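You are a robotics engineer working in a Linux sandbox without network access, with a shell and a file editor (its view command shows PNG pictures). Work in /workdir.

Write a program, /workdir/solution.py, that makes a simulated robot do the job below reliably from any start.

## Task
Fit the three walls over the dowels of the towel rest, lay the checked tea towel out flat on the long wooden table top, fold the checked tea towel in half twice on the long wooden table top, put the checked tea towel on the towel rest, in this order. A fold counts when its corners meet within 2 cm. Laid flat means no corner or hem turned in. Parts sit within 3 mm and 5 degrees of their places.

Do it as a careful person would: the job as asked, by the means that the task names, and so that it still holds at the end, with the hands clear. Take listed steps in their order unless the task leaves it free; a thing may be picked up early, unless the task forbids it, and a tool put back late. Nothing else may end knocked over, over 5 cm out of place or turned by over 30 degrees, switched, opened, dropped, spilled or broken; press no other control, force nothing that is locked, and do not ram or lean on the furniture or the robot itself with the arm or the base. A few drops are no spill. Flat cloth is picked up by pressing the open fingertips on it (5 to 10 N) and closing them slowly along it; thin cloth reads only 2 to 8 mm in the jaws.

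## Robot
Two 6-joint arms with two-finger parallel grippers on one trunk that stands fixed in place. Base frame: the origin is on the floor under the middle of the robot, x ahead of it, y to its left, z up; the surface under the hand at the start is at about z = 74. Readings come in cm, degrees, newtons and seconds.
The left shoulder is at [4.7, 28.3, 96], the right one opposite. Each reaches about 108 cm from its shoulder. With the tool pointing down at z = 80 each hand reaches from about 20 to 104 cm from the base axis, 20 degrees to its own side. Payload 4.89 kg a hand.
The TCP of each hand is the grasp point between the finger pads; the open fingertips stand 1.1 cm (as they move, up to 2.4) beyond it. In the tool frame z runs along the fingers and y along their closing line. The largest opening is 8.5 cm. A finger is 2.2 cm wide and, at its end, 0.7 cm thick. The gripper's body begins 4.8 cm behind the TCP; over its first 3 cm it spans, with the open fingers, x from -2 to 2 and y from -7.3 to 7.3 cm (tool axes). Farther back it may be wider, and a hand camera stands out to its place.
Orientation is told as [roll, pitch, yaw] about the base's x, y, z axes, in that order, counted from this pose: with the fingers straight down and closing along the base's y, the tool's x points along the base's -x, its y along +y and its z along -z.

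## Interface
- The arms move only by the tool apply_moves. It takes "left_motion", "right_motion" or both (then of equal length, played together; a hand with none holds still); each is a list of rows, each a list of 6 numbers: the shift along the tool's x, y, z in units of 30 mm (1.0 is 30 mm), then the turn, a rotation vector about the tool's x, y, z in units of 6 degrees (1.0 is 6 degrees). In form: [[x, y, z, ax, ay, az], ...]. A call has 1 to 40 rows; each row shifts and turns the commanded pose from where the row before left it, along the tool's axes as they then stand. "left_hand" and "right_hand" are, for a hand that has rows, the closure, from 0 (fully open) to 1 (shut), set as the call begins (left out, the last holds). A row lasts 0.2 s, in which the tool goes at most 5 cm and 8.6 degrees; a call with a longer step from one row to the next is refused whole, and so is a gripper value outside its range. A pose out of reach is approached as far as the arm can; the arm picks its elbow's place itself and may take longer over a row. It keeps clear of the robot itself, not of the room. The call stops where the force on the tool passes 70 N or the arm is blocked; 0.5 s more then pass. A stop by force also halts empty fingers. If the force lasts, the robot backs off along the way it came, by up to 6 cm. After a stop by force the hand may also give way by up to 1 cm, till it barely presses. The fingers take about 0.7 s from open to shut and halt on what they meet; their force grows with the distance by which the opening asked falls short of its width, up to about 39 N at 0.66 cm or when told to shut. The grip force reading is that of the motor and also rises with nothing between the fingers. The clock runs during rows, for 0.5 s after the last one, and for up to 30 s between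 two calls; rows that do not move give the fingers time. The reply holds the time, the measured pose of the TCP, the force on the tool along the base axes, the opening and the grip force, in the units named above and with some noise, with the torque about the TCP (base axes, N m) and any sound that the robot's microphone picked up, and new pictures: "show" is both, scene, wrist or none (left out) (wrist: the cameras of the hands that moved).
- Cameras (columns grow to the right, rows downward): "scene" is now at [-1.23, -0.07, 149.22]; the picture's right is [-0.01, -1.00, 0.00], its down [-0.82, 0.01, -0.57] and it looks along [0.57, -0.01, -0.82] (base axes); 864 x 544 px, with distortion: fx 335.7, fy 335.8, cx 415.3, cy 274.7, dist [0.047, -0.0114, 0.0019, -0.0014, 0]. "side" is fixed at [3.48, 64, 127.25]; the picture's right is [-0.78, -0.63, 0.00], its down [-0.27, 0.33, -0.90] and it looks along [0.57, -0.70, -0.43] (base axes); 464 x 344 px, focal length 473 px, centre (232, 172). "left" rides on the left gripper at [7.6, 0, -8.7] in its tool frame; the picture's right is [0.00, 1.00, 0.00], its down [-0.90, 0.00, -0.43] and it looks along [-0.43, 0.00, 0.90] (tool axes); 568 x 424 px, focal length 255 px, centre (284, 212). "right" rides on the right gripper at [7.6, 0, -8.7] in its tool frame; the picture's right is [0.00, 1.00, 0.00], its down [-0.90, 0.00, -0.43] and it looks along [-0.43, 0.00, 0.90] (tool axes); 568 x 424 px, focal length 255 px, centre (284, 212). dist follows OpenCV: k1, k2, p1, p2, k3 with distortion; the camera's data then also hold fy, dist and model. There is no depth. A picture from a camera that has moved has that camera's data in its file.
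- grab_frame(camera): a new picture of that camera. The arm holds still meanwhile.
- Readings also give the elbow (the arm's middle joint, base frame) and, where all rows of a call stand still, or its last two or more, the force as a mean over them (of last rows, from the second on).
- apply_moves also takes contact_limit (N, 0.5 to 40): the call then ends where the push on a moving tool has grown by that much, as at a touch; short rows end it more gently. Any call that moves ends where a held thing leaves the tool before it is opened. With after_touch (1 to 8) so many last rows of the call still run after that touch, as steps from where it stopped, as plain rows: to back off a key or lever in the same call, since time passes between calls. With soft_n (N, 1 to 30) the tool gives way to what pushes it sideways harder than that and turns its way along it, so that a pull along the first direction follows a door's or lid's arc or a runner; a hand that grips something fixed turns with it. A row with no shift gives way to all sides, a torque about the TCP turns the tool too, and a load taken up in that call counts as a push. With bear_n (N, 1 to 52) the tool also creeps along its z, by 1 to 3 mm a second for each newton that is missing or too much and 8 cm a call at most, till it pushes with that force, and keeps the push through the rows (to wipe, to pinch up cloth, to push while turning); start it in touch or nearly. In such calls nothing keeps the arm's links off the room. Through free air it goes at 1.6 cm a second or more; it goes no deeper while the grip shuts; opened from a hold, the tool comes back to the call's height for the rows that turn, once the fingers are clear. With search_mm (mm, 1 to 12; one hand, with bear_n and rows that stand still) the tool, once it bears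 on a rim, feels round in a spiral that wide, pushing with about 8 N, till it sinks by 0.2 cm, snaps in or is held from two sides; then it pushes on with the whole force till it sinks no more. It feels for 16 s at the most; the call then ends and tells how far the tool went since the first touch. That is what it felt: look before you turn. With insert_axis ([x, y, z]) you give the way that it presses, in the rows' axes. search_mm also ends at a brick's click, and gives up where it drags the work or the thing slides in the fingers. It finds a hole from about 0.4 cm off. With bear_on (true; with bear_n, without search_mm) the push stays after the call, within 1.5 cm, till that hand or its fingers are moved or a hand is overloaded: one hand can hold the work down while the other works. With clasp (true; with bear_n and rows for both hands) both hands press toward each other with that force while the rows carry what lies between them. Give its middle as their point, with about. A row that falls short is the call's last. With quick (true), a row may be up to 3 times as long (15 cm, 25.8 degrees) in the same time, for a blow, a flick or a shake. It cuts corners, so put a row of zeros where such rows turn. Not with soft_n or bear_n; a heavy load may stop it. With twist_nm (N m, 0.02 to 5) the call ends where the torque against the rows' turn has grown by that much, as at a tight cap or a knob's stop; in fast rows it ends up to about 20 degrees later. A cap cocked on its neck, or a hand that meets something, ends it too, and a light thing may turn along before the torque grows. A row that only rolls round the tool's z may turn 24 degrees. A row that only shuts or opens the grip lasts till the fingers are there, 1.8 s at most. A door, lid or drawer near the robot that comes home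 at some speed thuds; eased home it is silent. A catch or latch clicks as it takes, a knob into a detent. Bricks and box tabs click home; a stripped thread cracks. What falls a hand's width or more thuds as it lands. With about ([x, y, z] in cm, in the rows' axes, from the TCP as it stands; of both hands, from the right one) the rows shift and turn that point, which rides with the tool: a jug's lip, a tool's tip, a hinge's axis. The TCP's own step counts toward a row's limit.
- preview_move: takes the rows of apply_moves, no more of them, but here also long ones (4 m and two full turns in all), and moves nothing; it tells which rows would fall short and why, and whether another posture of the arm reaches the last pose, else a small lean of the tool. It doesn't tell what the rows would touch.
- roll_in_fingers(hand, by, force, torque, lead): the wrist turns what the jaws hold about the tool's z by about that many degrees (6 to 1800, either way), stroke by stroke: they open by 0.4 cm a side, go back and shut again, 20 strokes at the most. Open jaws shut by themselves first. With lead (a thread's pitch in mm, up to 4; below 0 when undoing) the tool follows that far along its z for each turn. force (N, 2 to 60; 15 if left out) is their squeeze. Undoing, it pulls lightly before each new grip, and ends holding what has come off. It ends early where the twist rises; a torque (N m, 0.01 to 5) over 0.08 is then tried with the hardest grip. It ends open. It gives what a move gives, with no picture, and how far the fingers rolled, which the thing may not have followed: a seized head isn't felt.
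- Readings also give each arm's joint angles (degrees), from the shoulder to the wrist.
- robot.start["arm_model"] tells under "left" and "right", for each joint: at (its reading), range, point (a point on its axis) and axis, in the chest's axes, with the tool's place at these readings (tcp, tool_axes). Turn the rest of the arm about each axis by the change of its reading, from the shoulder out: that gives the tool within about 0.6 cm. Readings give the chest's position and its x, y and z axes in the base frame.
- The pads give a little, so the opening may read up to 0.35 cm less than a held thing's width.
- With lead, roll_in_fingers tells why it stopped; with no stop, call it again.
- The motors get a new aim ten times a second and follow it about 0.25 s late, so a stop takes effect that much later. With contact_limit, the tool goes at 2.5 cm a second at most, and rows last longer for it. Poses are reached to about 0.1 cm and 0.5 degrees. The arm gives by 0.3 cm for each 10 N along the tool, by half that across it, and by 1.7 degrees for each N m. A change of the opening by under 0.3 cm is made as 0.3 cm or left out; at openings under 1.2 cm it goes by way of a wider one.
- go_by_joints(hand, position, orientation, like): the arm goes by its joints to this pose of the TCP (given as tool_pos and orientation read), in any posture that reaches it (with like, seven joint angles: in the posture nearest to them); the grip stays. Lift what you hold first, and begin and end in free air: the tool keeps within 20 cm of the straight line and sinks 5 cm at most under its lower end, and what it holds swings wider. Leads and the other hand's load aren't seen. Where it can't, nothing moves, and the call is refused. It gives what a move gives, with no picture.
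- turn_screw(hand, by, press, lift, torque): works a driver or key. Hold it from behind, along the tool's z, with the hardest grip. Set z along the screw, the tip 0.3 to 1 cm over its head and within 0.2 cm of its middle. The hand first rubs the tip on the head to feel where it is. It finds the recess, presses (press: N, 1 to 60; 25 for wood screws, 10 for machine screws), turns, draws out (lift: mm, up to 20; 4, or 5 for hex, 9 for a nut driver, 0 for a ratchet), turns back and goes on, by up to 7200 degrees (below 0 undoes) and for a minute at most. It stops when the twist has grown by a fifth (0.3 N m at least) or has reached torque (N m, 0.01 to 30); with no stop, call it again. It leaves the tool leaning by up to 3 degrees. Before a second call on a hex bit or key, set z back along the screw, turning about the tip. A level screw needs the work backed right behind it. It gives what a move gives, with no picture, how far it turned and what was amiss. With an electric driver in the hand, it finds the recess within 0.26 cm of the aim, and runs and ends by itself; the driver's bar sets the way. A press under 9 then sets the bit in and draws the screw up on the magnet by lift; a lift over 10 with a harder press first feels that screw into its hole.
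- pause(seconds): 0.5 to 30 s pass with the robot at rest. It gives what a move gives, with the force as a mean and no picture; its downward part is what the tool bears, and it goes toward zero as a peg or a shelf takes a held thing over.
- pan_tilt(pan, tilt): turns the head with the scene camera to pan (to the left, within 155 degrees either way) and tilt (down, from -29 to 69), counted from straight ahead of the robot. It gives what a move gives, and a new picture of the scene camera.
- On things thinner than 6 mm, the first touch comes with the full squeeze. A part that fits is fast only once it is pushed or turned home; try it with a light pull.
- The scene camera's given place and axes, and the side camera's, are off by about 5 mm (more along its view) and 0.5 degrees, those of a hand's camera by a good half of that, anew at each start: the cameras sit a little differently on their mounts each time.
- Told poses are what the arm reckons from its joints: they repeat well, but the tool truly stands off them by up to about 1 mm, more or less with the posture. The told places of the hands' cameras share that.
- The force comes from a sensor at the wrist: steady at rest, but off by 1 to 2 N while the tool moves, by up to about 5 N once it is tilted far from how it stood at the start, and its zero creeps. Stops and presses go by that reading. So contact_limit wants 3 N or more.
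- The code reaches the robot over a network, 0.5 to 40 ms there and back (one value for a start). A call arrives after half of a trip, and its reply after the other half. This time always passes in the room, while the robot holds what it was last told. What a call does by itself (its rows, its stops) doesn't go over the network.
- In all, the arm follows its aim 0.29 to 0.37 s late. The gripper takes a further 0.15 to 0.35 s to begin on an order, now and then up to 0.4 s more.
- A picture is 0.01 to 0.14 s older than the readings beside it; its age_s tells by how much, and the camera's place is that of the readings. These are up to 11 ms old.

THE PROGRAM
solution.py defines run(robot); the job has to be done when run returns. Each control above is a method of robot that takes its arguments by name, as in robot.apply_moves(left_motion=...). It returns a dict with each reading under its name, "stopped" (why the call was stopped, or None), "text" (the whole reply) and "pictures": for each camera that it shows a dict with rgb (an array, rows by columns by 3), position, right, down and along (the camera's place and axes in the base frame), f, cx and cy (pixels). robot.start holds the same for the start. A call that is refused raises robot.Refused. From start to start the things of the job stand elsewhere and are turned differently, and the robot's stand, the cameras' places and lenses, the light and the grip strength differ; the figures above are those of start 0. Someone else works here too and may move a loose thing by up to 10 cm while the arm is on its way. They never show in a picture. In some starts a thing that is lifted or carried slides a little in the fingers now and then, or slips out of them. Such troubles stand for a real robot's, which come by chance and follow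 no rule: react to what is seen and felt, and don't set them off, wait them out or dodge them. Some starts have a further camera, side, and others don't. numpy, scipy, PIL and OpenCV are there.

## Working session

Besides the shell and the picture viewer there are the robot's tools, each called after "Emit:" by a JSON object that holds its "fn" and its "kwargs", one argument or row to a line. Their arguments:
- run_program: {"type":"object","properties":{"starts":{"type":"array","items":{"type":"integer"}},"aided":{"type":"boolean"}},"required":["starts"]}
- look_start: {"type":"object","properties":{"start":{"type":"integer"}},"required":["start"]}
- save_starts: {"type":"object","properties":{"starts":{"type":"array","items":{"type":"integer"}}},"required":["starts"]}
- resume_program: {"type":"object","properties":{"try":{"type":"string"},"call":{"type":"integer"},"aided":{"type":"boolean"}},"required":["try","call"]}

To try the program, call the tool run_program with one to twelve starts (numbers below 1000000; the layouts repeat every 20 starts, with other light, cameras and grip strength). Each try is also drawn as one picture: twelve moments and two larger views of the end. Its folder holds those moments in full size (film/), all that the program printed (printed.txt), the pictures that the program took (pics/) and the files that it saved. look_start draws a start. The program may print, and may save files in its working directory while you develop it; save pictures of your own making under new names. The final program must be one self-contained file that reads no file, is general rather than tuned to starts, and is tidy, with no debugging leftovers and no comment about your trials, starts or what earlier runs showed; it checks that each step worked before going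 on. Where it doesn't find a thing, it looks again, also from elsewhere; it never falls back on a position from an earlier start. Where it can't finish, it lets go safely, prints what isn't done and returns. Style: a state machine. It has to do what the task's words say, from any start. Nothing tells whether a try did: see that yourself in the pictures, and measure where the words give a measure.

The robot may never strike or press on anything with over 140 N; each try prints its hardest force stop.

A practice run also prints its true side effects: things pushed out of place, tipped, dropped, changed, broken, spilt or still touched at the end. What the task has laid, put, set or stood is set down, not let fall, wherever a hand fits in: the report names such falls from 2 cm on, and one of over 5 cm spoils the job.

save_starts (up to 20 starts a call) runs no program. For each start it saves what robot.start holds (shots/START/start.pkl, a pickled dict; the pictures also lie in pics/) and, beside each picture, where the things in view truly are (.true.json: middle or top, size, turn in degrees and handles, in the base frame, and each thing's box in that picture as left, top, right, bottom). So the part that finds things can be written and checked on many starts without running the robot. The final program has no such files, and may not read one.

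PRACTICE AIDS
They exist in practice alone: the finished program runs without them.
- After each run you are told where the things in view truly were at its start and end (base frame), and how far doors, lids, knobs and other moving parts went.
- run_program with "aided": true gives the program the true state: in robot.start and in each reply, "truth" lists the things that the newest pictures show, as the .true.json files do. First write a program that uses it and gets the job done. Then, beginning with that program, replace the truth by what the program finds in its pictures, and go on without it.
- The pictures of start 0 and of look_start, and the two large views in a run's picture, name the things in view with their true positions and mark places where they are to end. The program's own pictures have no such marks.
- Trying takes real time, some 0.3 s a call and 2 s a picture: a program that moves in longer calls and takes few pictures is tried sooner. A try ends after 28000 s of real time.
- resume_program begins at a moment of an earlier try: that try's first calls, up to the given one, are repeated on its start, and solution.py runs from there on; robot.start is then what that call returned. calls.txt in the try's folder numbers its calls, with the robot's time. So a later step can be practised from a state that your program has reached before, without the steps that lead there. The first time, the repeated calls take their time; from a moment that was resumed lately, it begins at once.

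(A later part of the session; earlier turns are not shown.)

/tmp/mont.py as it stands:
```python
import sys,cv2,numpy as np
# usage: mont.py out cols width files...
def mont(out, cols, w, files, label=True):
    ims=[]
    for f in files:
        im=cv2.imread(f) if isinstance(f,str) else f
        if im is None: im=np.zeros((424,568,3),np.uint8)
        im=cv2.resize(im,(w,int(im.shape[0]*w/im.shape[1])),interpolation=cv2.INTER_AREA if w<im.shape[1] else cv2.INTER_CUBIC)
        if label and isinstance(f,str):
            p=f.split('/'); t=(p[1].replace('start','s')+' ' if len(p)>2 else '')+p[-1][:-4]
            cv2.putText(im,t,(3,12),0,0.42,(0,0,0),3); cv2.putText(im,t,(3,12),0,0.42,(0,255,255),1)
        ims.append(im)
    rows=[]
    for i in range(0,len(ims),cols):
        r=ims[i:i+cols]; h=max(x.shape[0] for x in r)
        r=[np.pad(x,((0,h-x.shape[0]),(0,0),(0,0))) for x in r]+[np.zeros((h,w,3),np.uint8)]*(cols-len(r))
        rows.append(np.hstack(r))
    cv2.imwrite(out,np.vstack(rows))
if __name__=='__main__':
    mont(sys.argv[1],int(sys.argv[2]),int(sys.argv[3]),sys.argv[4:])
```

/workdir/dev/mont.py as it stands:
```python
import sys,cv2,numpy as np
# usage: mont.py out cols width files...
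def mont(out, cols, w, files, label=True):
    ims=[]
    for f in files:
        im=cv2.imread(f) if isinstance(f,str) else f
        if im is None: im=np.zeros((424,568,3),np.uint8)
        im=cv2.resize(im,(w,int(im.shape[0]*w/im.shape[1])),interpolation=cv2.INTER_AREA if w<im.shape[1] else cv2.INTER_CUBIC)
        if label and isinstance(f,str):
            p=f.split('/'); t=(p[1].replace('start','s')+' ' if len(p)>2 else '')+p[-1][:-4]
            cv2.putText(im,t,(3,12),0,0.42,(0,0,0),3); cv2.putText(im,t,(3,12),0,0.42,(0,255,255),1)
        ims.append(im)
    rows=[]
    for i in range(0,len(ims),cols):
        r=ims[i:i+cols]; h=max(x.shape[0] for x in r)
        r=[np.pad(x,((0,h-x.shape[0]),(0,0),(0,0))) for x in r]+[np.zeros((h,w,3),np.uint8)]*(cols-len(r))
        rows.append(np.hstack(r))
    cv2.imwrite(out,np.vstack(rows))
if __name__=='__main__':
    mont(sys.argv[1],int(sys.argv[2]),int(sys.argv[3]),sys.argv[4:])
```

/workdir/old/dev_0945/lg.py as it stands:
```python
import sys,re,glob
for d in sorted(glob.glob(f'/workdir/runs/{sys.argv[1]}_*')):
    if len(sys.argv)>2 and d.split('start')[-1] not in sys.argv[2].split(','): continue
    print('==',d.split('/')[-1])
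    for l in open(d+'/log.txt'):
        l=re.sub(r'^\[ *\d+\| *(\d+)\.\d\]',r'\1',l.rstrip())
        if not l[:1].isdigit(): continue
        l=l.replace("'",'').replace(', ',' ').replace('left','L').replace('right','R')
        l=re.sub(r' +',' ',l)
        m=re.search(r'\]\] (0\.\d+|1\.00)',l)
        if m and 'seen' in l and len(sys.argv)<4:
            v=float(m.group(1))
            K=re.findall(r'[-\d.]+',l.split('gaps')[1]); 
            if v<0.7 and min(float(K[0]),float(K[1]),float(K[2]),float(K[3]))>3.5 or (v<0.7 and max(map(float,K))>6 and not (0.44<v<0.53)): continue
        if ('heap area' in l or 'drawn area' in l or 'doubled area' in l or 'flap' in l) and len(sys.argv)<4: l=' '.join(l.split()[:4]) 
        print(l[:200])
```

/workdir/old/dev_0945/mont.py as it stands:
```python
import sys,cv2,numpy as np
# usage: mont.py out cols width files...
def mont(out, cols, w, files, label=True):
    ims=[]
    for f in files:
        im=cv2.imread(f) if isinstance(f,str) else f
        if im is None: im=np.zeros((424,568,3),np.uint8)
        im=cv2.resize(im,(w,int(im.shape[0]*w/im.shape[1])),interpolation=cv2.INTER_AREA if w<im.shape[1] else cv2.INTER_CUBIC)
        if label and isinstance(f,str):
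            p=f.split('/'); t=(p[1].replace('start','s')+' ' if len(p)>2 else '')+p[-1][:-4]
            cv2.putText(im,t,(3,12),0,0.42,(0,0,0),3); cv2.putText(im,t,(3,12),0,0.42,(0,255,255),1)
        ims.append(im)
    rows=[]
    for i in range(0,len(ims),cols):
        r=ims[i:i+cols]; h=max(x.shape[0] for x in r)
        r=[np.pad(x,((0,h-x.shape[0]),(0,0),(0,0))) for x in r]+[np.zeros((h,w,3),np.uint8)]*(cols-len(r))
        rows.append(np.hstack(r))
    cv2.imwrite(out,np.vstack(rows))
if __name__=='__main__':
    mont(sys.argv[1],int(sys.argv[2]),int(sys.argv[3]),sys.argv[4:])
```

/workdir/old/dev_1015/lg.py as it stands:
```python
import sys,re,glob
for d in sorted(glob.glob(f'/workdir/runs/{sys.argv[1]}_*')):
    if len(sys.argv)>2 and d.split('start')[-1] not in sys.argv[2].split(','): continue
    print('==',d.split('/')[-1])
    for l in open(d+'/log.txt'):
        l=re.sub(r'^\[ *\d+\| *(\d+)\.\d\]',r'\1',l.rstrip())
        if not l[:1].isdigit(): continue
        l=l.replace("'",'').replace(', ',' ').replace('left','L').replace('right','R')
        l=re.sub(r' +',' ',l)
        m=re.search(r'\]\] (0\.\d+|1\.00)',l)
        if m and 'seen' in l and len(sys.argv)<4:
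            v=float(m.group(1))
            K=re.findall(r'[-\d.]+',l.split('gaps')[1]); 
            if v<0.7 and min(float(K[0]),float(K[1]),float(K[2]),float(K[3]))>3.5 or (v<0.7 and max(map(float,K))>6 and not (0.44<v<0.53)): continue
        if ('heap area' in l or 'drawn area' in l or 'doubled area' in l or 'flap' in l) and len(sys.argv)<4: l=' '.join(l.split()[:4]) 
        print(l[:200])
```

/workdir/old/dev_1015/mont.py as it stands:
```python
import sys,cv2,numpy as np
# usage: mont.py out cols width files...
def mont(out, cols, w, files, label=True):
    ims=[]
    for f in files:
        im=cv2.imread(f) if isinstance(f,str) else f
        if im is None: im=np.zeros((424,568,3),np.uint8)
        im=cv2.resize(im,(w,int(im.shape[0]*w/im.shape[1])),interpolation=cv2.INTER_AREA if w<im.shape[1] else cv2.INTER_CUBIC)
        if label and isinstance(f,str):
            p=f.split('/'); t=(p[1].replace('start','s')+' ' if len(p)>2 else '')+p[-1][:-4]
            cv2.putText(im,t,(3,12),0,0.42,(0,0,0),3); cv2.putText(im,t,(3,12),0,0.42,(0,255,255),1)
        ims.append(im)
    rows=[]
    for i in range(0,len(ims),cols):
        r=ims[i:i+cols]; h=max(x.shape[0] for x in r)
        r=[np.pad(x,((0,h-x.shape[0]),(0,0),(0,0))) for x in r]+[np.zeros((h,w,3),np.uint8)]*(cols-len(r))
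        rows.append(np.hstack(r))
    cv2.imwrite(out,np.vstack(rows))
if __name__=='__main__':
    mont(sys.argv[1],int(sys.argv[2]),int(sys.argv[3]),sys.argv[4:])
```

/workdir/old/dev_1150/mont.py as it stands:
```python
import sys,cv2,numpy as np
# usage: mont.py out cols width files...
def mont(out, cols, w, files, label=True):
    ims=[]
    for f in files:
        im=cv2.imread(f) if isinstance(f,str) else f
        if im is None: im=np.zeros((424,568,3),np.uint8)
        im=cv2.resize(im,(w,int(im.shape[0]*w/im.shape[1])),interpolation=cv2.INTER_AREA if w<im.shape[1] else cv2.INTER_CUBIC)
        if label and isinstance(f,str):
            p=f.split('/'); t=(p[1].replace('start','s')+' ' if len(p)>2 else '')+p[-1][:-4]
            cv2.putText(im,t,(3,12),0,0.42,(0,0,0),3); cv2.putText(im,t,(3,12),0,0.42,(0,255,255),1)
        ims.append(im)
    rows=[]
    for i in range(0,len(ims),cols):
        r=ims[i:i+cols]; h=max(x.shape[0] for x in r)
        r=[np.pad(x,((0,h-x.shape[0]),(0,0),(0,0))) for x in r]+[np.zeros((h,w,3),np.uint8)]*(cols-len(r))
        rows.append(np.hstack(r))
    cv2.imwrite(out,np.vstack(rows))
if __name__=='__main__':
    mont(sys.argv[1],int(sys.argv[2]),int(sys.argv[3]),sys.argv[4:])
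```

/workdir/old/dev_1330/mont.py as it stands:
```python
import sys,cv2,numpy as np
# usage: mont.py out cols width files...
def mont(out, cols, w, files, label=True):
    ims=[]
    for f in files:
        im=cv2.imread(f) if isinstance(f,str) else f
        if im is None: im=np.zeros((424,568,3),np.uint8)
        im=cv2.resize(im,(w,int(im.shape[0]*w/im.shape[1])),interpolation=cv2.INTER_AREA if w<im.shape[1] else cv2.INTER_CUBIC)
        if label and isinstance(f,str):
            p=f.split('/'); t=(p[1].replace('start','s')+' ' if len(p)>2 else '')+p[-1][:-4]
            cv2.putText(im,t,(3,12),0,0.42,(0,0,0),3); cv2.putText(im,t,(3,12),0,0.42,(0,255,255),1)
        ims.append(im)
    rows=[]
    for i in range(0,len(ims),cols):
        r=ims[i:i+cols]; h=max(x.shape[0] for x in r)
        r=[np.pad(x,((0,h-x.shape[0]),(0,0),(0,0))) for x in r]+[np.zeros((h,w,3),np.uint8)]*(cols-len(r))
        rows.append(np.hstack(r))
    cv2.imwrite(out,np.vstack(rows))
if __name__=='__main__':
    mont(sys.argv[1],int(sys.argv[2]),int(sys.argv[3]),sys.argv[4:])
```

Emit:
{"fn": "run_program", "kwargs": {
  "starts": [114,119,123,125,128,131],
  "aided": true
}}

```text
start 114: the program ran to its end; ended at 906 s after 505 calls; force stops 1, the hardest at 70 N; side effects: none; picture: runs/046_start114/film.png
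truly, at the start (base frame, cm): towel rest middle [61.4, -23.0, 75.5], turned 99.0 degrees; long wall middle [44.0, -18.5, 75.8], turned -92.0 degrees; short wall middle [39.2, -17.8, 75.8], turned -87.0 degrees; short wall middle [34.5, -30.1, 75.8], turned 90.0 degrees; checked tea towel middle [59.6, 14.5, 76.3], its own corners [[62.6, 23.9, 76.1], [51.2, 12.2, 74.3], [53.7, 8.8, 77.6], [70.7, 13.2, 74.1]], 22% lying open; long wooden table top top [64.0, 5.0, 74.0], turned 90.0 degrees; towel rest top [62.3, -22.8, 75.2], turned 99.0 degrees; descaler box middle [54.5, -53.0, 75.4], turned 0.0 degrees; glove box middle [41.0, -53.0, 75.3], turned 0.0 degrees; scourer box middle [51.5, -61.5, 75.9], turned 0.0 degrees; sponge box middle [64.0, -60.5, 75.8], turned -90.0 degrees; towel rest leaflet middle [86.9, -15.0, 87.3], turned -90.0 degrees
truly, at the end (base frame, cm): towel rest middle [61.4, -23.0, 75.5], turned 99.0 degrees; long wall middle [50.5, -24.7, 77.0], turned -81.0 degrees; short wall middle [64.7, -37.4, 77.0], turned 9.0 degrees; short wall middle [60.1, -8.2, 77.0], turned -171.0 degrees; checked tea towel middle [45.0, 18.4, 74.4], its own corners [[32.3, -1.6, 74.1], [36.3, 39.8, 74.1], [57.7, 39.3, 74.1], [52.2, -4.8, 74.1]], 74% lying open; long wooden table top top [64.0, 5.0, 74.0], turned 90.0 degrees; towel rest top [62.3, -22.8, 75.2], turned 99.0 degrees; glove box middle [41.0, -53.0, 75.3], turned 0.0 degrees; glass tier middle [49.0, 69.8, 76.1], turned -90.0 degrees; cutlery cup middle [63.5, 62.5, 78.3], turned -90.0 degrees; descaler box middle [54.5, -53.0, 75.4], turned 0.0 degrees; drying peg middle [63.5, 69.4, 77.4], turned -90.0 degrees; dish soap box middle [39.0, -61.5, 75.5], turned 0.0 degrees; scourer box middle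 [51.5, -61.5, 75.9], turned 0.0 degrees
truly, parts that move: brown carton left wall turns from 90 (shut) to 0 (open) degrees: 2 at the start, 2 to 2 on the way, 2 at the end; brown carton left bottom flap turns from 90 (shut) to 0 (open) degrees: 0 at the start, 0 to 0 on the way, 0 at the end; brown carton left top flap turns from 90 (shut) to 0 (open) degrees: 0 at the start, 0 to 0 on the way, 0 at the end
Setback in lay_again: the left hand's move ended early: stopped in row 8 (left hand): the held thing left the tool; the commanded pose is now the measured one
Not done: laying the towel flat, the first fold, the second fold, putting the towel on the rest

start 119: the program ran to its end; ended at 909 s after 502 calls; force stops 0; side effects: none; picture: runs/046_start119/film.png
truly, at the start (base frame, cm): towel rest middle [59.3, -17.7, 75.5], turned 91.0 degrees; long wall middle [43.0, -21.2, 75.8], turned -93.0 degrees; short wall middle [38.8, -23.5, 75.8], turned -90.0 degrees; short wall middle [35.4, -23.5, 75.8], turned 91.0 degrees; checked tea towel middle [53.3, 22.9, 76.3], its own corners [[52.3, 33.4, 74.1], [47.5, 18.3, 74.1], [47.9, 16.5, 76.5], [63.2, 26.9, 74.1]], 27% lying open; long wooden table top top [64.0, 5.0, 74.0], turned 90.0 degrees; towel rest top [60.2, -17.7, 75.2], turned 91.0 degrees; towel rest leaflet middle [85.5, -20.7, 87.3], turned -93.0 degrees; descaler box middle [54.5, -53.0, 75.4], turned 0.0 degrees; sponge box middle [64.0, -60.5, 75.8], turned -90.0 degrees; scourer box middle [51.5, -61.5, 75.9], turned 0.0 degrees
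truly, at the end (base frame, cm): towel rest middle [59.3, -17.7, 75.5], turned 91.0 degrees; long wall middle [48.2, -17.9, 77.0], turned -89.0 degrees; short wall middle [60.5, -32.4, 77.0], turned 2.0 degrees; short wall middle [59.9, -2.8, 77.0], turned -178.0 degrees; checked tea towel middle [51.4, 16.4, 74.3], its own corners [[57.7, 27.4, 74.9], [57.4, 27.4, 75.0], [56.9, 27.2, 74.1], [57.8, 27.4, 74.3]], 27% lying open; long wooden table top top [64.0, 5.0, 74.0], turned 90.0 degrees; towel rest top [60.2, -17.7, 75.2], turned 91.0 degrees; glove box middle [41.0, -53.0, 75.3], turned 0.0 degrees; glass tier middle [49.0, 69.8, 76.1], turned -90.0 degrees; cutlery cup middle [63.5, 62.5, 78.3], turned -90.0 degrees; descaler box middle [54.5, -53.0, 75.4], turned 0.0 degrees; drying peg middle [63.5, 69.4, 77.4], turned -90.0 degrees; dish soap box middle [39.0, -61.5, 75.5], turned 0.0 degrees; scourer box middle [51.5, -61.5, 75.9], turned 0.0 degrees
truly, parts that move: brown carton left wall turns from 90 (shut) to 0 (open) degrees: 2 at the start, 2 to 2 on the way, 2 at the end; brown carton left bottom flap turns from 90 (shut) to 0 (open) degrees: 0 at the start, 0 to 0 on the way, 0 at the end; brown carton left top flap turns from 90 (shut) to 0 (open) degrees: 0 at the start, 0 to 0 on the way, 0 at the end
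Not done: the second fold, putting the towel on the rest

start 123: the program ran to its end; ended at 807 s after 428 calls; force stops 0; side effects: none; picture: runs/046_start123/film.png
truly, at the start (base frame, cm): towel rest middle [60.5, -26.1, 75.5], turned -96.0 degrees; long wall middle [43.3, -20.0, 75.8], turned -86.0 degrees; short wall middle [38.8, -23.5, 75.8], turned -90.0 degrees; short wall middle [35.3, -10.6, 75.8], turned -90.0 degrees; checked tea towel middle [56.3, 18.1, 76.2], its own corners [[55.3, 29.5, 75.6], [46.8, 13.1, 74.3], [51.5, 11.2, 78.1], [66.6, 22.8, 74.1]], 26% lying open; long wooden table top top [64.0, 5.0, 74.0], turned 90.0 degrees; towel rest top [59.6, -26.0, 75.2], turned -96.0 degrees; towel rest leaflet middle [86.4, -16.8, 87.3], turned -93.0 degrees; descaler box middle [54.5, -53.0, 75.4], turned 0.0 degrees; glove box middle [41.0, -53.0, 75.3], turned 0.0 degrees
truly, at the end (base frame, cm): towel rest middle [60.5, -26.1, 75.5], turned -96.0 degrees; long wall middle [71.5, -27.1, 77.0], turned -96.0 degrees; short wall middle [61.1, -11.3, 77.0], turned -6.0 degrees; short wall middle [58.1, -40.7, 77.0], turned -6.0 degrees; checked tea towel middle [59.5, -24.8, 75.6], its own corners [[66.6, -14.2, 75.7], [65.2, -14.8, 77.5], [65.9, -13.8, 75.6], [66.6, -14.4, 75.6]], 27% lying open; long wooden table top top [64.0, 5.0, 74.0], turned 90.0 degrees; towel rest top [59.6, -26.0, 75.2], turned -96.0 degrees; glove box middle [41.0, -53.0, 75.3], turned 0.0 degrees; glass tier middle [49.0, 69.8, 76.1], turned -90.0 degrees; cutlery cup middle [63.5, 62.5, 78.3], turned -90.0 degrees; descaler box middle [54.5, -53.0, 75.4], turned 0.0 degrees; drying peg middle [63.5, 69.4, 77.4], turned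 -90.0 degrees; dish soap box middle [39.0, -61.5, 75.5], turned 0.0 degrees; scourer box middle [51.5, -61.5, 75.9], turned 0.0 degrees
truly, parts that move: brown carton left wall turns from 90 (shut) to 0 (open) degrees: 2 at the start, 2 to 2 on the way, 2 at the end; brown carton left bottom flap turns from 90 (shut) to 0 (open) degrees: 0 at the start, 0 to 0 on the way, 0 at the end; brown carton left top flap turns from 90 (shut) to 0 (open) degrees: 0 at the start, 0 to 0 on the way, 0 at the end
Setback in open_out: the towel slipped out of the fingers
The job is done.

start 125: the program ran to its end; ended at 908 s after 472 calls; force stops 0; side effects: none; picture: runs/046_start125/film.png
truly, at the start (base frame, cm): towel rest middle [59.7, -26.5, 75.5], turned -95.0 degrees; long wall middle [43.4, -17.5, 75.8], turned -88.0 degrees; short wall middle [38.2, -25.6, 75.8], turned -87.0 degrees; short wall middle [33.1, -18.6, 75.8], turned -85.0 degrees; checked tea towel middle [61.5, 21.9, 76.1], its own corners [[61.4, 31.2, 77.3], [55.7, 17.8, 74.1], [55.2, 15.8, 76.9], [70.0, 25.5, 74.1]], 23% lying open; long wooden table top top [64.0, 5.0, 74.0], turned 90.0 degrees; towel rest top [58.8, -26.4, 75.2], turned -95.0 degrees; descaler box middle [54.5, -53.0, 75.4], turned 0.0 degrees; glove box middle [41.0, -53.0, 75.3], turned 0.0 degrees; scourer box middle [51.5, -61.5, 75.9], turned 0.0 degrees; sponge box middle [64.0, -60.5, 75.8], turned -90.0 degrees; dish soap box middle [39.0, -61.5, 75.5], turned 0.0 degrees
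truly, at the end (base frame, cm): towel rest middle [59.7, -26.5, 75.5], turned -95.0 degrees; long wall middle [70.7, -27.3, 77.0], turned -95.0 degrees; short wall middle [60.1, -11.6, 77.0], turned -4.0 degrees; short wall middle [57.6, -41.2, 77.0], turned -5.0 degrees; checked tea towel middle [51.8, 6.1, 74.2], its own corners [[37.0, 16.6, 74.5], [37.6, 16.9, 74.5], [66.9, 16.4, 75.0], [66.5, 16.3, 74.2]], 50% lying open; long wooden table top top [64.0, 5.0, 74.0], turned 90.0 degrees; towel rest top [58.8, -26.4, 75.2], turned -95.0 degrees; glove box middle [41.0, -53.0, 75.3], turned 0.0 degrees; glass tier middle [49.0, 69.8, 76.1], turned -90.0 degrees; cutlery cup middle [63.5, 62.5, 78.3], turned -90.0 degrees; descaler box middle [54.5, -53.0, 75.4], turned 0.0 degrees; drying peg middle [63.5, 69.4, 77.4], turned -90.0 degrees; dish soap box middle [39.0, -61.5, 75.5], turned 0.0 degrees; scourer box middle [51.5, -61.5, 75.9], turned 0.0 degrees
truly, parts that move: brown carton left wall turns from 90 (shut) to 0 (open) degrees: 2 at the start, 2 to 2 on the way, 2 at the end; brown carton left top flap turns from 90 (shut) to 0 (open) degrees: 0 at the start, 0 to 0 on the way, 0 at the end; brown carton left bottom flap turns from 90 (shut) to 0 (open) degrees: 0 at the start, 0 to 0 on the way, 0 at the end
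Not done: the first fold, the second fold, putting the towel on the rest

start 128: the program ran to its end; ended at 913 s after 449 calls; force stops 0; side effects: none; picture: runs/046_start128/film.png
truly, at the start (base frame, cm): towel rest middle [64.6, -29.1, 75.5], turned -96.0 degrees; long wall middle [47.3, -28.2, 75.8], turned -88.0 degrees; short wall middle [43.0, -37.4, 75.8], turned -90.0 degrees; short wall middle [39.5, -32.6, 75.8], turned -91.0 degrees; checked tea towel middle [58.9, 5.0, 76.2], its own corners [[61.6, 14.8, 76.6], [50.9, 3.0, 74.1], [52.8, -0.6, 77.2], [70.6, 8.1, 74.1]], 24% lying open; long wooden table top top [69.0, -5.0, 74.0], turned 90.0 degrees; towel rest top [63.7, -29.0, 75.2], turned -96.0 degrees; descaler box middle [59.5, -63.0, 75.4], turned 0.0 degrees; glove box middle [46.0, -63.0, 75.3], turned 0.0 degrees; towel rest leaflet middle [89.7, -16.8, 87.3], turned -89.0 degrees; sponge box middle [69.0, -70.5, 75.8], turned -90.0 degrees; scourer box middle [56.5, -71.5, 75.9], turned 0.0 degrees
truly, at the end (base frame, cm): towel rest middle [64.6, -29.1, 75.5], turned -96.0 degrees; long wall middle [75.7, -30.1, 77.0], turned -96.0 degrees; short wall middle [65.2, -14.2, 77.0], turned -6.0 degrees; short wall middle [62.3, -43.7, 77.0], turned -5.0 degrees; checked tea towel middle [61.7, 12.3, 74.1], its own corners [[76.2, -10.1, 74.3], [76.8, 34.2, 74.1], [47.1, 34.8, 74.1], [46.8, -9.7, 74.1]], 99% lying open; long wooden table top top [69.0, -5.0, 74.0], turned 90.0 degrees; towel rest top [63.7, -29.0, 75.2], turned -96.0 degrees; glass tier middle [54.0, 59.8, 76.1], turned -90.0 degrees; cutlery cup middle [68.5, 52.5, 78.3], turned -90.0 degrees; drying peg middle [68.5, 59.4, 77.4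], turned -90.0 degrees; drying peg middle [68.5, 65.2, 77.4], turned -90.0 degrees; corner cap middle [40.0, 79.9, 75.1], turned -90.0 degrees
truly, parts that move: brown carton left bottom flap turns from 90 (shut) to 0 (open) degrees: 0 at the start, 0 to 0 on the way, 0 at the end; brown carton left wall turns from 90 (shut) to 0 (open) degrees: 2 at the start, 2 to 2 on the way, 2 at the end; brown carton left top flap turns from 90 (shut) to 0 (open) degrees: 0 at the start, 0 to 0 on the way, 0 at the end; brown carton front bottom flap turns from 90 (shut) to 0 (open) degrees: 0 at the start, 0 to 0 on the way, 0 at the end
Setback in lay_again: the towel slipped out of the fingers
Not done: laying the towel flat, the first fold, the second fold, putting the towel on the rest

start 131: the program ran to its end; ended at 958 s after 515 calls; force stops 1, the hardest at 70 N; side effects: none; picture: runs/046_start131/film.png
truly, at the start (base frame, cm): towel rest middle [60.7, -20.4, 75.5], turned -84.0 degrees; long wall middle [44.2, -25.7, 75.8], turned -90.0 degrees; short wall middle [38.4, -22.4, 75.8], turned -91.0 degrees; short wall middle [34.1, -27.8, 75.8], turned -86.0 degrees; checked tea towel middle [59.7, 24.8, 76.1], its own corners [[57.8, 35.4, 76.0], [51.6, 19.5, 74.2], [56.4, 17.5, 77.8], [67.0, 31.1, 74.1]], 25% lying open; long wooden table top top [64.0, 5.0, 74.0], turned 90.0 degrees; towel rest top [59.8, -20.5, 75.2], turned -84.0 degrees; towel rest leaflet middle [86.1, -22.9, 87.3], turned -89.0 degrees; descaler box middle [54.5, -53.0, 75.4], turned 0.0 degrees; sponge box middle [64.0, -60.5, 75.8], turned -90.0 degrees; scourer box middle [51.5, -61.5, 75.9], turned 0.0 degrees; glove box middle [41.0, -53.0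, 75.3], turned 0.0 degrees
truly, at the end (base frame, cm): towel rest middle [60.7, -20.4, 75.5], turned -84.0 degrees; long wall middle [71.7, -19.2, 77.0], turned -84.0 degrees; short wall middle [58.1, -5.7, 77.0], turned 6.0 degrees; short wall middle [61.4, -35.2, 77.0], turned 6.0 degrees; checked tea towel middle [41.8, 21.0, 74.5], its own corners [[37.8, 46.3, 77.0], [44.5, 6.1, 74.4], [37.5, -1.3, 74.2], [60.0, 35.0, 74.2]], 60% lying open; long wooden table top top [64.0, 5.0, 74.0], turned 90.0 degrees; towel rest top [59.8, -20.5, 75.2], turned -84.0 degrees; glove box middle [41.0, -53.0, 75.3], turned 0.0 degrees; glass tier middle [49.0, 69.8, 76.1], turned -90.0 degrees; cutlery cup middle [63.5, 62.5, 78.3], turned -90.0 degrees; descaler box middle [54.5, -53.0, 75.4], turned 0.0 degrees; drying peg middle [63.5, 69.4, 77.4], turned -90.0 degrees; dish soap box middle [39.0, -61.5, 75.5], turned 0.0 degrees; scourer box middle [51.5, -61.5, 75.9], turned 0.0 degrees
truly, parts that move: brown carton left wall turns from 90 (shut) to 0 (open) degrees: 2 at the start, 2 to 2 on the way, 2 at the end; brown carton left bottom flap turns from 90 (shut) to 0 (open) degrees: 0 at the start, 0 to 0 on the way, 0 at the end; brown carton left top flap turns from 90 (shut) to 0 (open) degrees: 0 at the start, 0 to 0 on the way, 0 at the end
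Setback in fit_wall: the right hand's move ended early: stopped in row 8 (right hand): the held thing left the tool; the commanded pose is now the measured one
Setback in fit_wall: the right hand's move ended early: stopped in row 3 (right hand): the held thing left the tool; the commanded pose is now the measured one
Setback in fold_along: the left hand's move ended early: stopped in row 4 (right hand): the force on the tool passed its limit at 70 N (the readings are from after the stop); the commanded pose is now the measured one
Setback in double_over: the towel is not where it was seen
Not done: laying the towel flat, the first fold, the second fold, putting the towel on the rest
```

```bash
cd /workdir && python3 dev/lg.py 046
```

```text
== 046_start114
 ins0.0 ins-0.0 ins-0.0 | open 0.22 | 22.8x17.0 d6.9 a283
169 draw_out | pL0.36 | open 0.22 | 14.9x31.2 d8.7 a293
206 double_over | phL0.24 | phR0.24 | span 52.35 | open 0.50 | 20.6x48.4 d11.9 a597
277 open_out | flap 32.61045 20.10 | phL0.24 R0.15 | pR1.21 | span 38.34 | open 0.85 | 28.5x41.6 d4.9 a1076
338 lay_again | side -1 trailing -1 [[3 3] [2 0]] (30 11 4.6) | pR0.0 L0.24 | pR0.27 | span 41.82 | slid [ 0.2 -2. 3.4] [1.7 1. 2.9] | open 0.73 | 21.7x44.3 d2.9 a862
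404 lay_again | side -1 trailing 1 [[3 3] [0 0]] (30 11 4.6) | pR0.0 L0.36 | pR0.41 | span 42.50 | slid [-0.9 -2.4 3.8] [2. 3.6 3.4] | open 0.74 | 22.0x44.5 d3.1 a901
470 lay_again | side 1 trailing 1 [[0 3] [0 0]] (30 11 4.6) | pR0.32 L0.27 | span 43.13 | slid [-1.3 -1.9 1.9] [-0.5 2.1 2.7] | open 0.86 | 25.8x44.7 d2.0
524 lay_again | side -1 trailing -1 [[3 3] [0 0]] (30 11 4.6) | pR0.24 L0.2 | span 43.28 | short L [ 41.33 40.71 77.15 -89.98 -0.2 -10.9 ] [ 41.34 40.72 77.16 -90. 0. -11. ]
561 SETBACK lay_again the L hands move ended early: stopped in row 8 (L hand): the held thing L the tool; the commanded pose is now th | open 0.80 | 24.5x44.3 d2.3 a985
572 lay_again | side -1 trailing 1 [[3 3] [0 0]] (30 11 4.6) | pR0.27 L0.2 | span 42.28 | slid [-0.8 -1.6 2.6] [2.2 1.8 2.7] | open 0.78 | 23.4x44.6 d2.4 a992
625 draw_out | pL0.2 | open 0.44 | 14.4x48.7 d6.3 a515
665 double_over | phL0.24 | pR0.24 | span 49.78 | open 0.57 | 20.0x47.7 d9.2 a708
735 open_out | flap 30.246948 19.24 | phL0.24 R0.12 | pR0.27 | span 39.28 | open 0.92 | 28.2x43.5 d2.0 a1170
800 smooth | slack 1.77 | slid [-1. -0.6 3.6] [-1. 1.3 5.1] | slack 0.49 | slid [ 1.7 -3.2 5. ] [2.1 3.5 5. ] | open 0.96 | 29.1x44.2 d2.6 a1236
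831 lay_again | side -1 trailing -1 [[3 3] [3 0]] (30 11 4.6) | pR0.27 L0.0 | pL0.36 | span 42.62 | slid [ 0.4 -0.5 1.8] [1.2 1.4 2.5] | open 0.74 | 21.6x44.6 d2.4 a912
901 give_up
905 clear_hands
== 046_start119
 ins0.0 ins-0.0 ins1.7 | searched [ 0.02 -0.05 -0.04 -0.17 -0.1 0.1 ] [-1.8 -0.3 1.6] | open 0.27 | 20.4x19.9 d6.0 a313
176 draw_out | pL0.2 | open 0.32 | 19.4x28.2 d9.8 a398
212 double_over | pL0.24 | pR0.24 | span 49.53 | open 0.61 | 23.6x49.1 d12.6 a750
289 open_out | flap -32.54869 23.88 | pL0.2 R0.24 | span 40.17 | open 0.91 | 27.8x43.8 d5.7 a1150
336 lay_again | side -1 trailing -1 [[1 3] [3 3]] (30 11 4.6) | pR0.36 L0.0 | pL0.24 | span 38.86 | slid [ 1.2 -1.5 2.6] [0.2 2.5 3.8] | open 0.86 | 25.8x44.3 d1.7
402 smooth | slack 1.50 | slid [ 1.5 -3.4 3. ] [0.7 4. 4.2] | slack 0.66 | slid [-0.6 -2.4 2.4] [-2.1 3. 3.2] | open 0.92 | 28.3x44.3 d2.8 a1193
431 lay_again | side 1 trailing 1 [[3 0] [3 3]] (30 11 4.6) | pR0.12 L0.0 | pR0.24 L0.24 | span 43.19 | slid [-1.1 -1. 2.5] [-2.3 1.3 3.1] | open 0.91 | 28.4x44.4 d3.6 a1171
495 lay_again | side -1 trailing -1 [[3 3] [3 3]] (30 11 4.6) | pR0.2 L0.2 | span 42.91 | slid [ 1.1 -1.3 2.4] [0. 1.7 2.5] | open 0.91 | 28.0x44.1 d2.3 a1149
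551 smooth | slack 3.73 | slid [ 1.1 -3. 3.1] [0.4 4. 4.3] | slack 0.90 | slid [-1.6 -2.1 3.1] [-2.7 2.8 3.4] | open 0.94 | 28.8x44.4 d2.4 a1193
582 smooth | slack 2.36 | slid [ 1.3 -2.7 3.6] [0.9 3.1 3.9] | slack 0.68 | slid [-0.7 -1.6 2.2] [-2.2 3.2 4.9] | open 0.97 | 28.9x44.4 d3.1 a1226
612 lay_again | side 1 trailing 1 [[3 3] [3 3]] (30 11 4.6) | pR0.28 L0.08 | pL0.24 | span 42.81 | slid [-1.1 -1.5 2.7] [-1.5 1.6 3.7] | open 0.79 | 23.7x44.6 d1.5
683 lay_again | side -1 trailing -1 [[3 3] [3 3]] (30 11 4.6) | pR0.16 L0.2 | pR0.24 | span 42.91 | slid [ 1.1 -1.9 2.7] [0.3 1.9 2.8] | open 0.88 | 27.2x44.2 d2.8 a1125
754 smooth | slack 1.67 | slid [ 0.5 -2.3 2.3] [0.5 3.6 4.1] | slack 0.50 | slid [-2. -3.1 4.9] [-1. 3.4 3.7] | open 0.96 | 28.8x44.5 d2.4 a1226
784 smooth | slack 1.02 | slid [ 1.2 -2.8 3.6] [0.7 3.9 4.4] | slack 0.46 | slid [-2.3 -3.7 4.9] [-3.1 3.1 3.8] | open 1.00 | 29.3x44.4 d0.8
814 fold_across | pR0.28 L0.28 | open 0.52 gaps [0.2, 0.4] | 29.6x22.1 d0.6
851 fold_along | pR0.36 | squeezed 0.52 22.40
905 give_up
906 clear_hands
== 046_start123
 ins0.0 ins-0.0 ins0.0 | open 0.26 | 20.6x21.3 d6.9 a316
172 draw_out | phL0.32 | open 0.28 | 13.9x32.1 d5.7 a334
208 double_over | pL0.32 | pR0.35 | span 49.89 | open 0.54 | 20.2x47.2 d10.7 a648
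283 open_out | flap -37.433594 20.39 | phL0.19 R0.29 | span 39.29
309 SETBACK open_out the towel slipped out of the fingers | open 0.21 | 16.8x20.8 d6.9 a239
329 draw_out | pL0.32 | open 0.29 | 12.7x39.6 d6.7 a327
365 double_over | pL0.32 | pR0.29 | span 46.68 | open 0.51 | 21.2x46.5 d11.0 a623
438 open_out | flap -36.747833 19.29 | pL0.0 R0.35 | pL0.26 | span 37.38 | open 0.92 | 28.5x42.7 d2.7 a1160
494 lay_again | side -1 trailing -1 [[3 3] [0 3]] (30 11 4.6) | pR0.16 L0.29 | pR0.29 | span 42.63 | slid [ 1.2 -1.9 3.2] [0.2 0.5 4.9] | open 0.81 | 24.4x43.6 d1.4
566 lay_again | side 1 trailing 1 [[3 3] [3 3]] (30 11 4.6) | pR0.26 L0.19 | span 42.36 | slid [-0.7 0.3 2.7] [-0.4 1.2 3. ] | open 1.00 | 29.1x44.4 d1.1
617 smooth | slack 0.75 | slid [-1.4 -2.8 3.9] [-1.1 3.3 4.5] | slack 1.03 | slid [ 1.7 -2.7 3.5] [0.8 1.7 3. ] | open 1.00 | 29.4x44.4 d0.8
652 fold_across | pR0.29 L0.29 | open 0.52 gaps [0.6, 1.8] | 29.9x22.0 d0.8
688 fold_along | pR0.32 | squeezed 0.38 42.80 | open 0.27 MAXGAP 1.9 | 15.0x22.1 d0.7
745 put_on_rest | pR0.51 | squeezed 0.45 42.60 | over [[76.9 -16.6 82.4] [79.1 -17.9 83.7] [75.7 -16.6 82.4] [76.6 -16.9 82.4]] 0.08 97.20 gaps [2.9 0.9 0.4 3.9 1.2 3.0] | open 0.27 MAXGAP 2.4 | 15.3x22.6 d0.8
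804 clear_hands
== 046_start125
 ins0.2 ins0.0 ins1.7 | searched [-0.01 0.03 0.02 -0.16 -0.1 0.01] [-1.3 0.6 0.8] | open 0.23 | 18.4x18.9 d6.2 a272
174 draw_out | pL0.35 | open 0.27 | 14.2x29.7 d6.1 a332
209 double_over | pL0.32 | pR0.32 | span 52.42 | open 0.60 | 23.2x48.8 d12.8 a735
290 open_out | flap 33.243797 23.67 | phL0.28 R0.28 | span 39.80 | open 0.93 | 29.2x42.6 d3.7 a1176
345 lay_again | side -1 trailing -1 [[3 1] [3 2]] (30 11 4.6) | pR0.0 L0.1 | pR0.24 L0.28 | span 42.85 | slid [ 0.3 -1.9 3.4] [-0.3 -0.5 2. ] | open 0.80 | 23.4x44.5 d1.4
417 lay_again | side 1 trailing 1 [[3 1] [3 3]] (30 11 4.6) | pR0.1 L0.21 | pR0.24 | span 43.03 | slid [-2.1 -1.9 3.2] [-1.6 1.8 2. ] | open 0.99 | 29.3x44.1 d2.2 a1256
488 lay_again | side -1 trailing -1 [[3 1] [3 3]] (30 11 4.6) | pR0.17 L0.28 | span 43.11 | slid [-0.2 -1.7 2.8] [-0.6 0.2 2.1] | open 0.91 | 27.1x43.8 d1.9
543 lay_again | side 1 trailing 1 [[0 1] [3 3]] (30 11 4.6) | pR0.24 L0.28 | span 43.09 | slid [-1.8 -2.4 2.8] [-1.7 1.7 2.3] | open 0.79 | 22.8x44.4 d1.8
600 lay_again | side -1 trailing -1 [[3 1] [3 3]] (30 11 4.6) | pR0.21 L0.07 | pL0.24 | span 42.64 | slid [ 0.2 -2.2 3.8] [0.8 2.6 2.7] | open 0.91 | 26.6x44.4 d1.7
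666 draw_out | pL0.32 | open 0.37 | 13.9x47.6 d8.1 a421
708 double_over | phL0.21 | phR0.28 | span 51.24 | open 0.58 | 21.4x48.4 d10.7 a720
779 open_out | flap 28.314026 19.35 | phL0.24 R0.28 | span 40.22 | open 0.94 | 28.8x43.4 d1.3
830 smooth | slack 1.57 | slid [-1.8 -3.1 5.1] [-1.5 2. 4.2] | slack 0.54 | slid [ 1.3 -3.5 5.3] [0.9 2.9 3.7] | open 0.99 | 29.2x44.3 d0.8
863 fold_across | pR0.28 L0.24 | open 0.50 gaps [0.7, 0.9] | 30.0x21.9 d1.0
901 give_up
906 clear_hands
== 046_start128
 ins-0.0 ins-0.0 ins0.0 | open 0.24 | 21.1x18.9 d6.9 a301
162 draw_out | pL0.31 | open 0.24 | 13.8x32.2 d7.6 a302
198 double_over | phL0.23 | pR0.29 | span 52.27 | open 0.58 | 21.9x46.1 d9.7 a694
270 open_out | flap 31.073746 22.76 | phL0.29 R0.29 | span 39.78 | open 0.94 | 28.3x43.8 d1.4
318 smooth | slack 2.72 | slid [-1.5 -4. 4.2] [-1.4 3.4 3.9] | slack 1.31 | slid [ 1. -3. 2.2] [1.8 2.8 3.1] | open 1.00 | 29.4x44.3 d0.7
347 fold_across | pR0.31 L0.31 | open 0.52 gaps [0.3, 0.4] | 29.9x22.2 d0.8
383 fold_along | pR0.23 | squeezed 0.57 2.90 | open 0.26 MAXGAP 1.5 | 15.3x21.8 d1.6
450 put_on_rest | pR0.21 | squeezed 0.31 19.90 | over [[82.7 -19.9 81.3] [81.5 -19.6 81.8] [85.5 -22.7 84.1] [83.0 -20.4 81.0]] 0.10 96.70 gaps [1.3 4.6 0.7 5.6 4.8 1.9] | open 0.27 MAXGAP 3.0 | 16.0x22.0 d1.6
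502 undo_folds | pL0.29 | open 0.26 | 15.3x25.5 d4.2 a308
547 double_over | pL0.31 | pR0.31 | span 41.15 | open 0.34 | 17.8x39.3 d11.9 a417
621 draw_out | phL0.29 | open 0.41 | 16.7x43.0 d10.4 a477
654 double_over | phL0.21 | phR0.29 | span 52.36 | open 0.58 | 23.4x49.1 d12.8 a696
720 open_out | flap -34.46779 24.01 | phL0.21 R0.29 | span 40.43 | open 0.83 | 28.1x40.6 d5.8 a1041
768 lay_again | side -1 trailing -1 [[3 1] [2 3]] (30 11 4.6) | pR0.29 L0.23 | span 39.40
807 SETBACK lay_again the towel slipped out of the fingers | open 0.76 | 24.4x42.9 d3.9 a954
818 lay_again | side 1 trailing 1 [[1 1] [3 3]] (30 11 4.6) | pR0.21 L0.31 | span 42.28 | slid [ 0. -3.6 3.3] [0.4 1.4 1.7] | open 1.00 | 29.2x44.2 d0.7
876 smooth | slack 1.03 | slid [ 0.4 -3. 2.1] [0.1 2.6 4.2] | slack 1.34 | slid [ 1.8 -4.2 3.6] [2.3 3.3 3.3]
900 give_up
910 clear_hands
== 046_start131
 ins0.0 | short R [ 50.46 -14.08 83.46 -32.8 -0.22 0.02] [58.47 -8.58 83.5 6.27 0. 0. ]
116 SETBACK fit_wall the R hands move ended early: stopped in row 8 (R hand): the held thing L the tool; the commanded pose is now the | face 0.03 3.60 | face 0.12703298 1.60 | stray short [ 46.49 -16.84 135. ] upR [array([ 44.03 -14.57 127. ])] [(l [71.7 -19.2 77.0] -84.0 0) (s [46.3 -17.1 76.7] -53.0 9) (s [34.1 -27.8 75.8] | shift [ 44.03 -14.57 127. ] 1.60 0 0.00 2.80 [ 0.04 0.03 -0.1 0.2 0.28 -0.04] | closed 1.60 [ 0.3 -0.2 0.6] ins0.0 | short R [ 34.03 -27.66 83.44 -86.3 0.11 -0.09] [ 34.07 -27.65 83.43 -86.3 0.1 0.01]
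205 SETBACK fit_wall the R hands move ended early: stopped in row 3 (R hand): the held thing L the tool; the commanded pose is now the | face 0.09344007 3.60 | face 0.03 1.60 | stray short [ 36.75 -26.79 93. ] upR [array([ 36.89 -27.48 93. ])] [(l [71.7 -19.2 77.0] -84.0 0) (s [58.1 -5.7 77.0] 6.0 0) (s [36.7 -27.6 74.8] -87. | shift [ 36.89 -27.48 93. ] 3.60 0 0.00 7.80 [-0.07 0.05 0.02 -0.1 0.1 -0.09] | closed 3.60 [-0.6 -0.4 3.3] | handover 1.60 3.60 [-0.5 -0.4 -0.8] [-0.3 -1.3 0.6] ins0.3 | open 0.25 | 19.0x21.2 d6.5 a308
310 draw_out | pL0.32 | open 0.32 | 15.3x32.8 d4.8 a391
347 double_over | pL0.32 | pR0.28 | span 52.35 | open 0.59 | 22.2x47.7 d11.6 a697
422 open_out | flap -36.019455 22.07 | phL0.24 R0.24 | span 37.69 | open 0.86 | 28.3x42.0 d6.0 a1079
472 lay_again | side -1 trailing -1 [[0 3] [0 3]] (30 11 4.6) | pR0.28 L0.24 | span 42.35 | slid [-0.3 -1.5 2.8] [1. 0.9 2.5] | open 0.74 | 21.4x44.6 d1.4
528 lay_again | side 1 trailing 1 [[0 3] [3 3]] (30 11 4.6) | pR0.16 L0.24 | pR0.28 | span 42.36 | slid [-0.7 -0.4 2.8] [0.1 2.1 3.7] | open 0.84 | 25.1x44.3 d1.6
593 lay_again | side -1 trailing -1 [[3 3] [3 3]] (30 11 4.6) | pR0.28 L0.2 | span 42.26 | slid [ 0. -3.4 2.4] [0.7 1.4 2.6] | open 1.00 | 29.1x44.3 d0.9
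648 smooth | slack 1.26 | slid [ 1.5 -2.3 2.7] [2. 3.2 4.3] | slack 0.68 | slid [-1.8 -2.4 4.4] [-1.3 2.9 5.9] | open 1.00 | 29.4x44.4 d0.6
677 fold_across | pR0.28 L0.28 | open 0.52 gaps [0.7, 0.7] | 29.8x22.0 d0.6
714 fold_along | pR0.44 | short L [ 51.85 28.7 84.06 -89.84 -41.7 -0.04] [ 51.83 19.87 77.31 -90. -42. 0. ]
735 SETBACK fold_along the L hands move ended early: stopped in row 4 (R hand): the force on the tool passed its limit at 70 N (the re | open 0.14 MAXGAP 4.1 | 12.1x16.4 d3.2 a158
757 undo_folds | pL0.32 | open 0.15 MAXGAP 5.7 | 16.4x14.6 d4.6 a184
793 double_over | pL0.44
824 SETBACK double_over the towel is not where it was seen | open 0.19 | 19.7x15.3 d5.5 a224
846 draw_out | pL0.36 | open 0.41 | 16.0x37.6 d5.3 a490
884 double_over | pL0.28 | pR0.32 | span 44.37
952 give_up
956 clear_hands
```

```bash
cd /workdir; cat dev/pairs.py; python3 dev/pairs.py 046 lay_again
```

```text
import sys,glob,re,cv2,numpy as np
sys.path.insert(0,'/workdir/dev')
from mont import mont
ims=[]
for d in sorted(glob.glob(f'/workdir/runs/{sys.argv[1]}*')):
    log=open(d+'/log.txt').read().split('\n')
    ev=[(float(re.match(r'\[ *\d+\| *([\d.]+)\]',l).group(1)),l) for l in log if re.match(r'\[ *\d+\| *([\d.]+)\]',l)]
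    fs=sorted(glob.glob(d+'/sk_*'))
    sv=[f for f in fs if 'survey' in f]
    # states in order
    k=-1; last=None; seq=[]
    for t,l in ev:
        if 'STATE' in l and 'survey' not in l and 'check' not in l: last=l.split('STATE')[1].strip(); side=''
        if '   side ' in l: side=l.split('side')[1].split()[0]+' '+(l.split(']] ')[-1][:4] if ']] ' in l else '')
        if '   seen' in l:
            k+=1; seq.append((k,last,side))
    for k,last,side in seq:
        if last in sys.argv[2].split(',') and k<len(sv):
            im=cv2.imread(sv[k]); h,w=im.shape[:2]
            im=cv2.resize(im[h//2-90:h//2+90,w//2-135:w//2+135],None,fx=1.33,fy=1.33,interpolation=cv2.INTER_CUBIC)
            txt=d[-2:]+' '+sv[k].split('_')[-2]+' '+last[:5]+' '+side
            cv2.putText(im,txt,(3,14),0,0.5,(0,0,0),3);cv2.putText(im,txt,(3,14),0,0.5,(255,255,255),1)
            ims.append(im)
a,b=(list(map(int,sys.argv[3].split(':'))) if len(sys.argv)>3 else (0,999))
print(len(ims))
mont('/workdir/v/a.png',5,360,ims[a:b])
21
```

View /workdir/v/a.png

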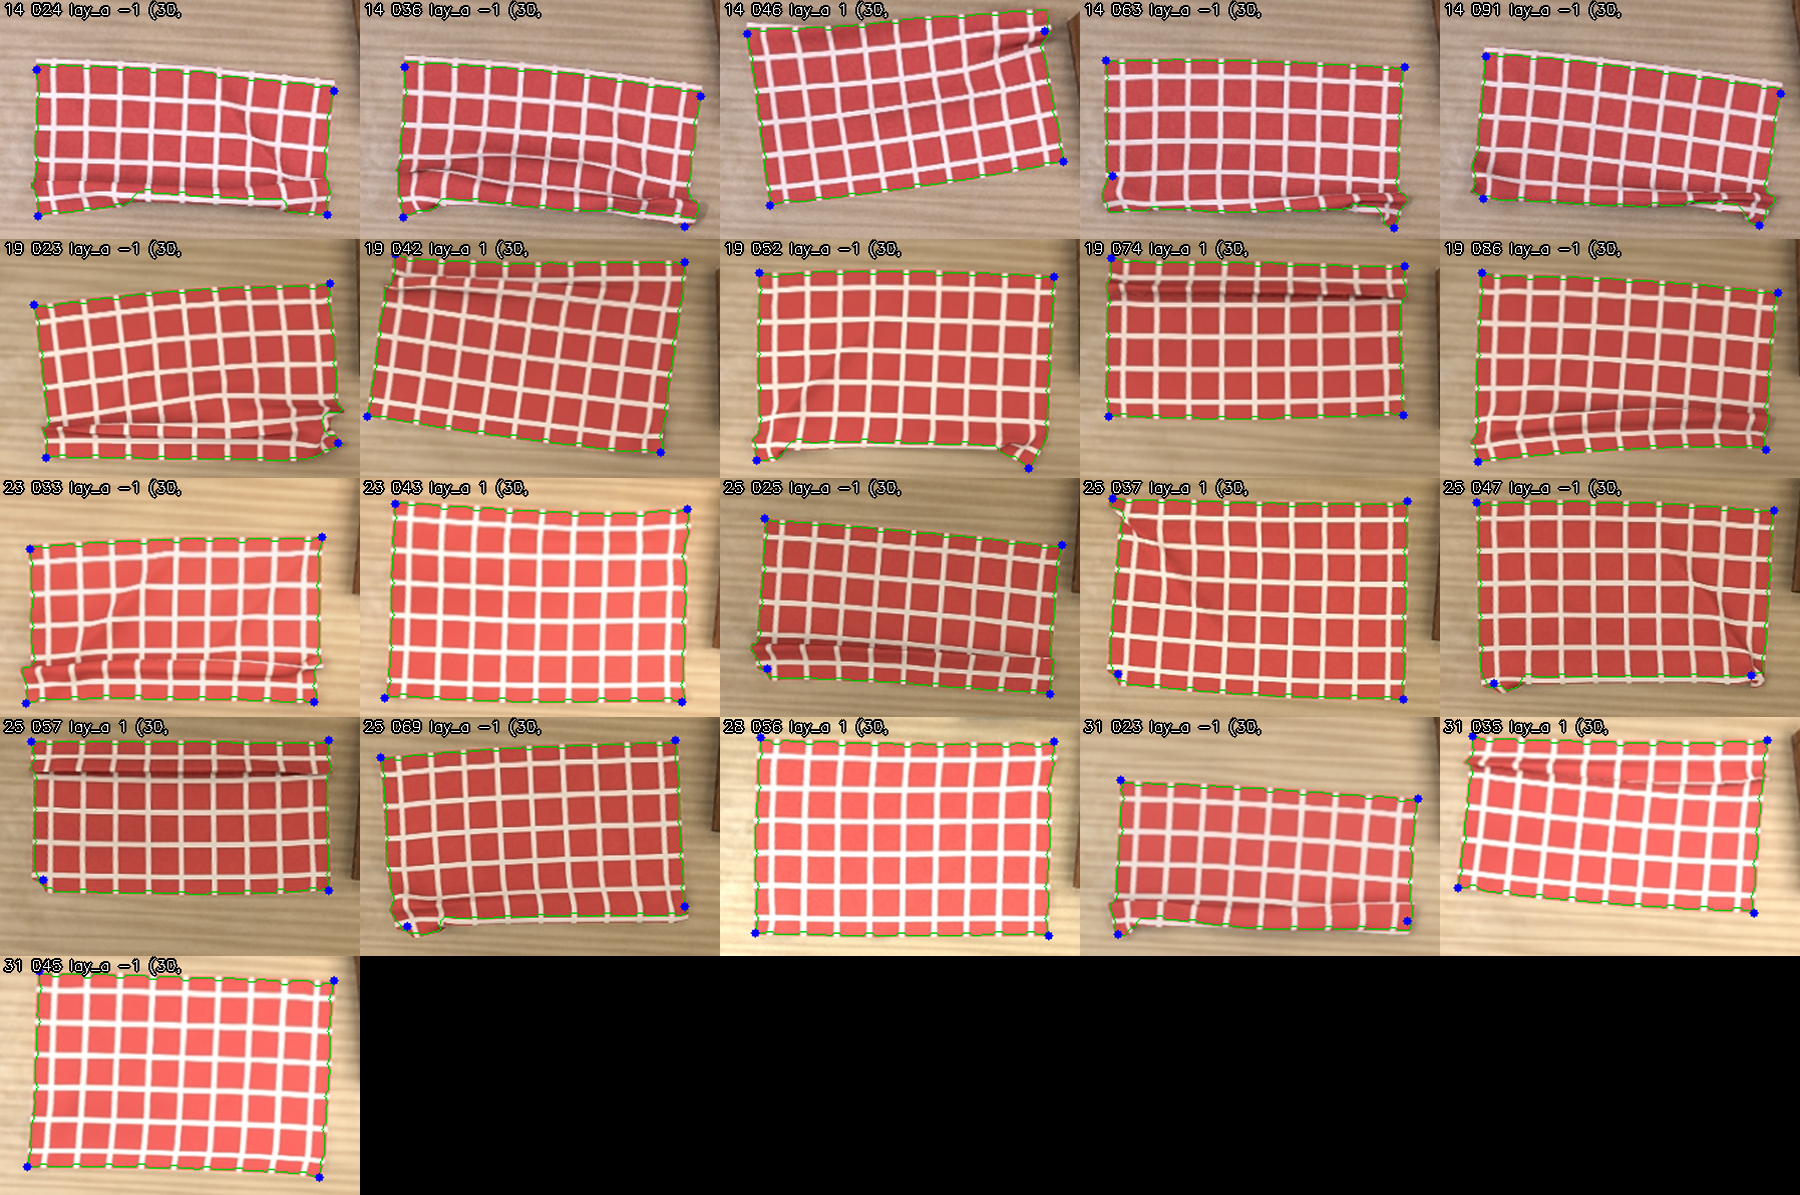

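```bash
cd /workdir && ls runs/046_start123/ | grep prof | tr '\n' ' '; ls runs/046_start131/ | grep prof | tr '\n' ' '; python3 dev/mont.py v/a.png 8 240 $(ls runs/046_start123/sk_*prof.png) $(ls runs/046_start131/sk_*prof.png | head -8)
```

```text
sk_029_prof.png sk_030_prof.png sk_031_prof.png sk_032_prof.png sk_039_prof.png sk_040_prof.png sk_041_prof.png sk_042_prof.png sk_019_prof.png sk_020_prof.png sk_021_prof.png sk_022_prof.png sk_031_prof.png sk_032_prof.png sk_033_prof.png sk_034_prof.png sk_041_prof.png sk_042_prof.png sk_043_prof.png sk_044_prof.png 
```

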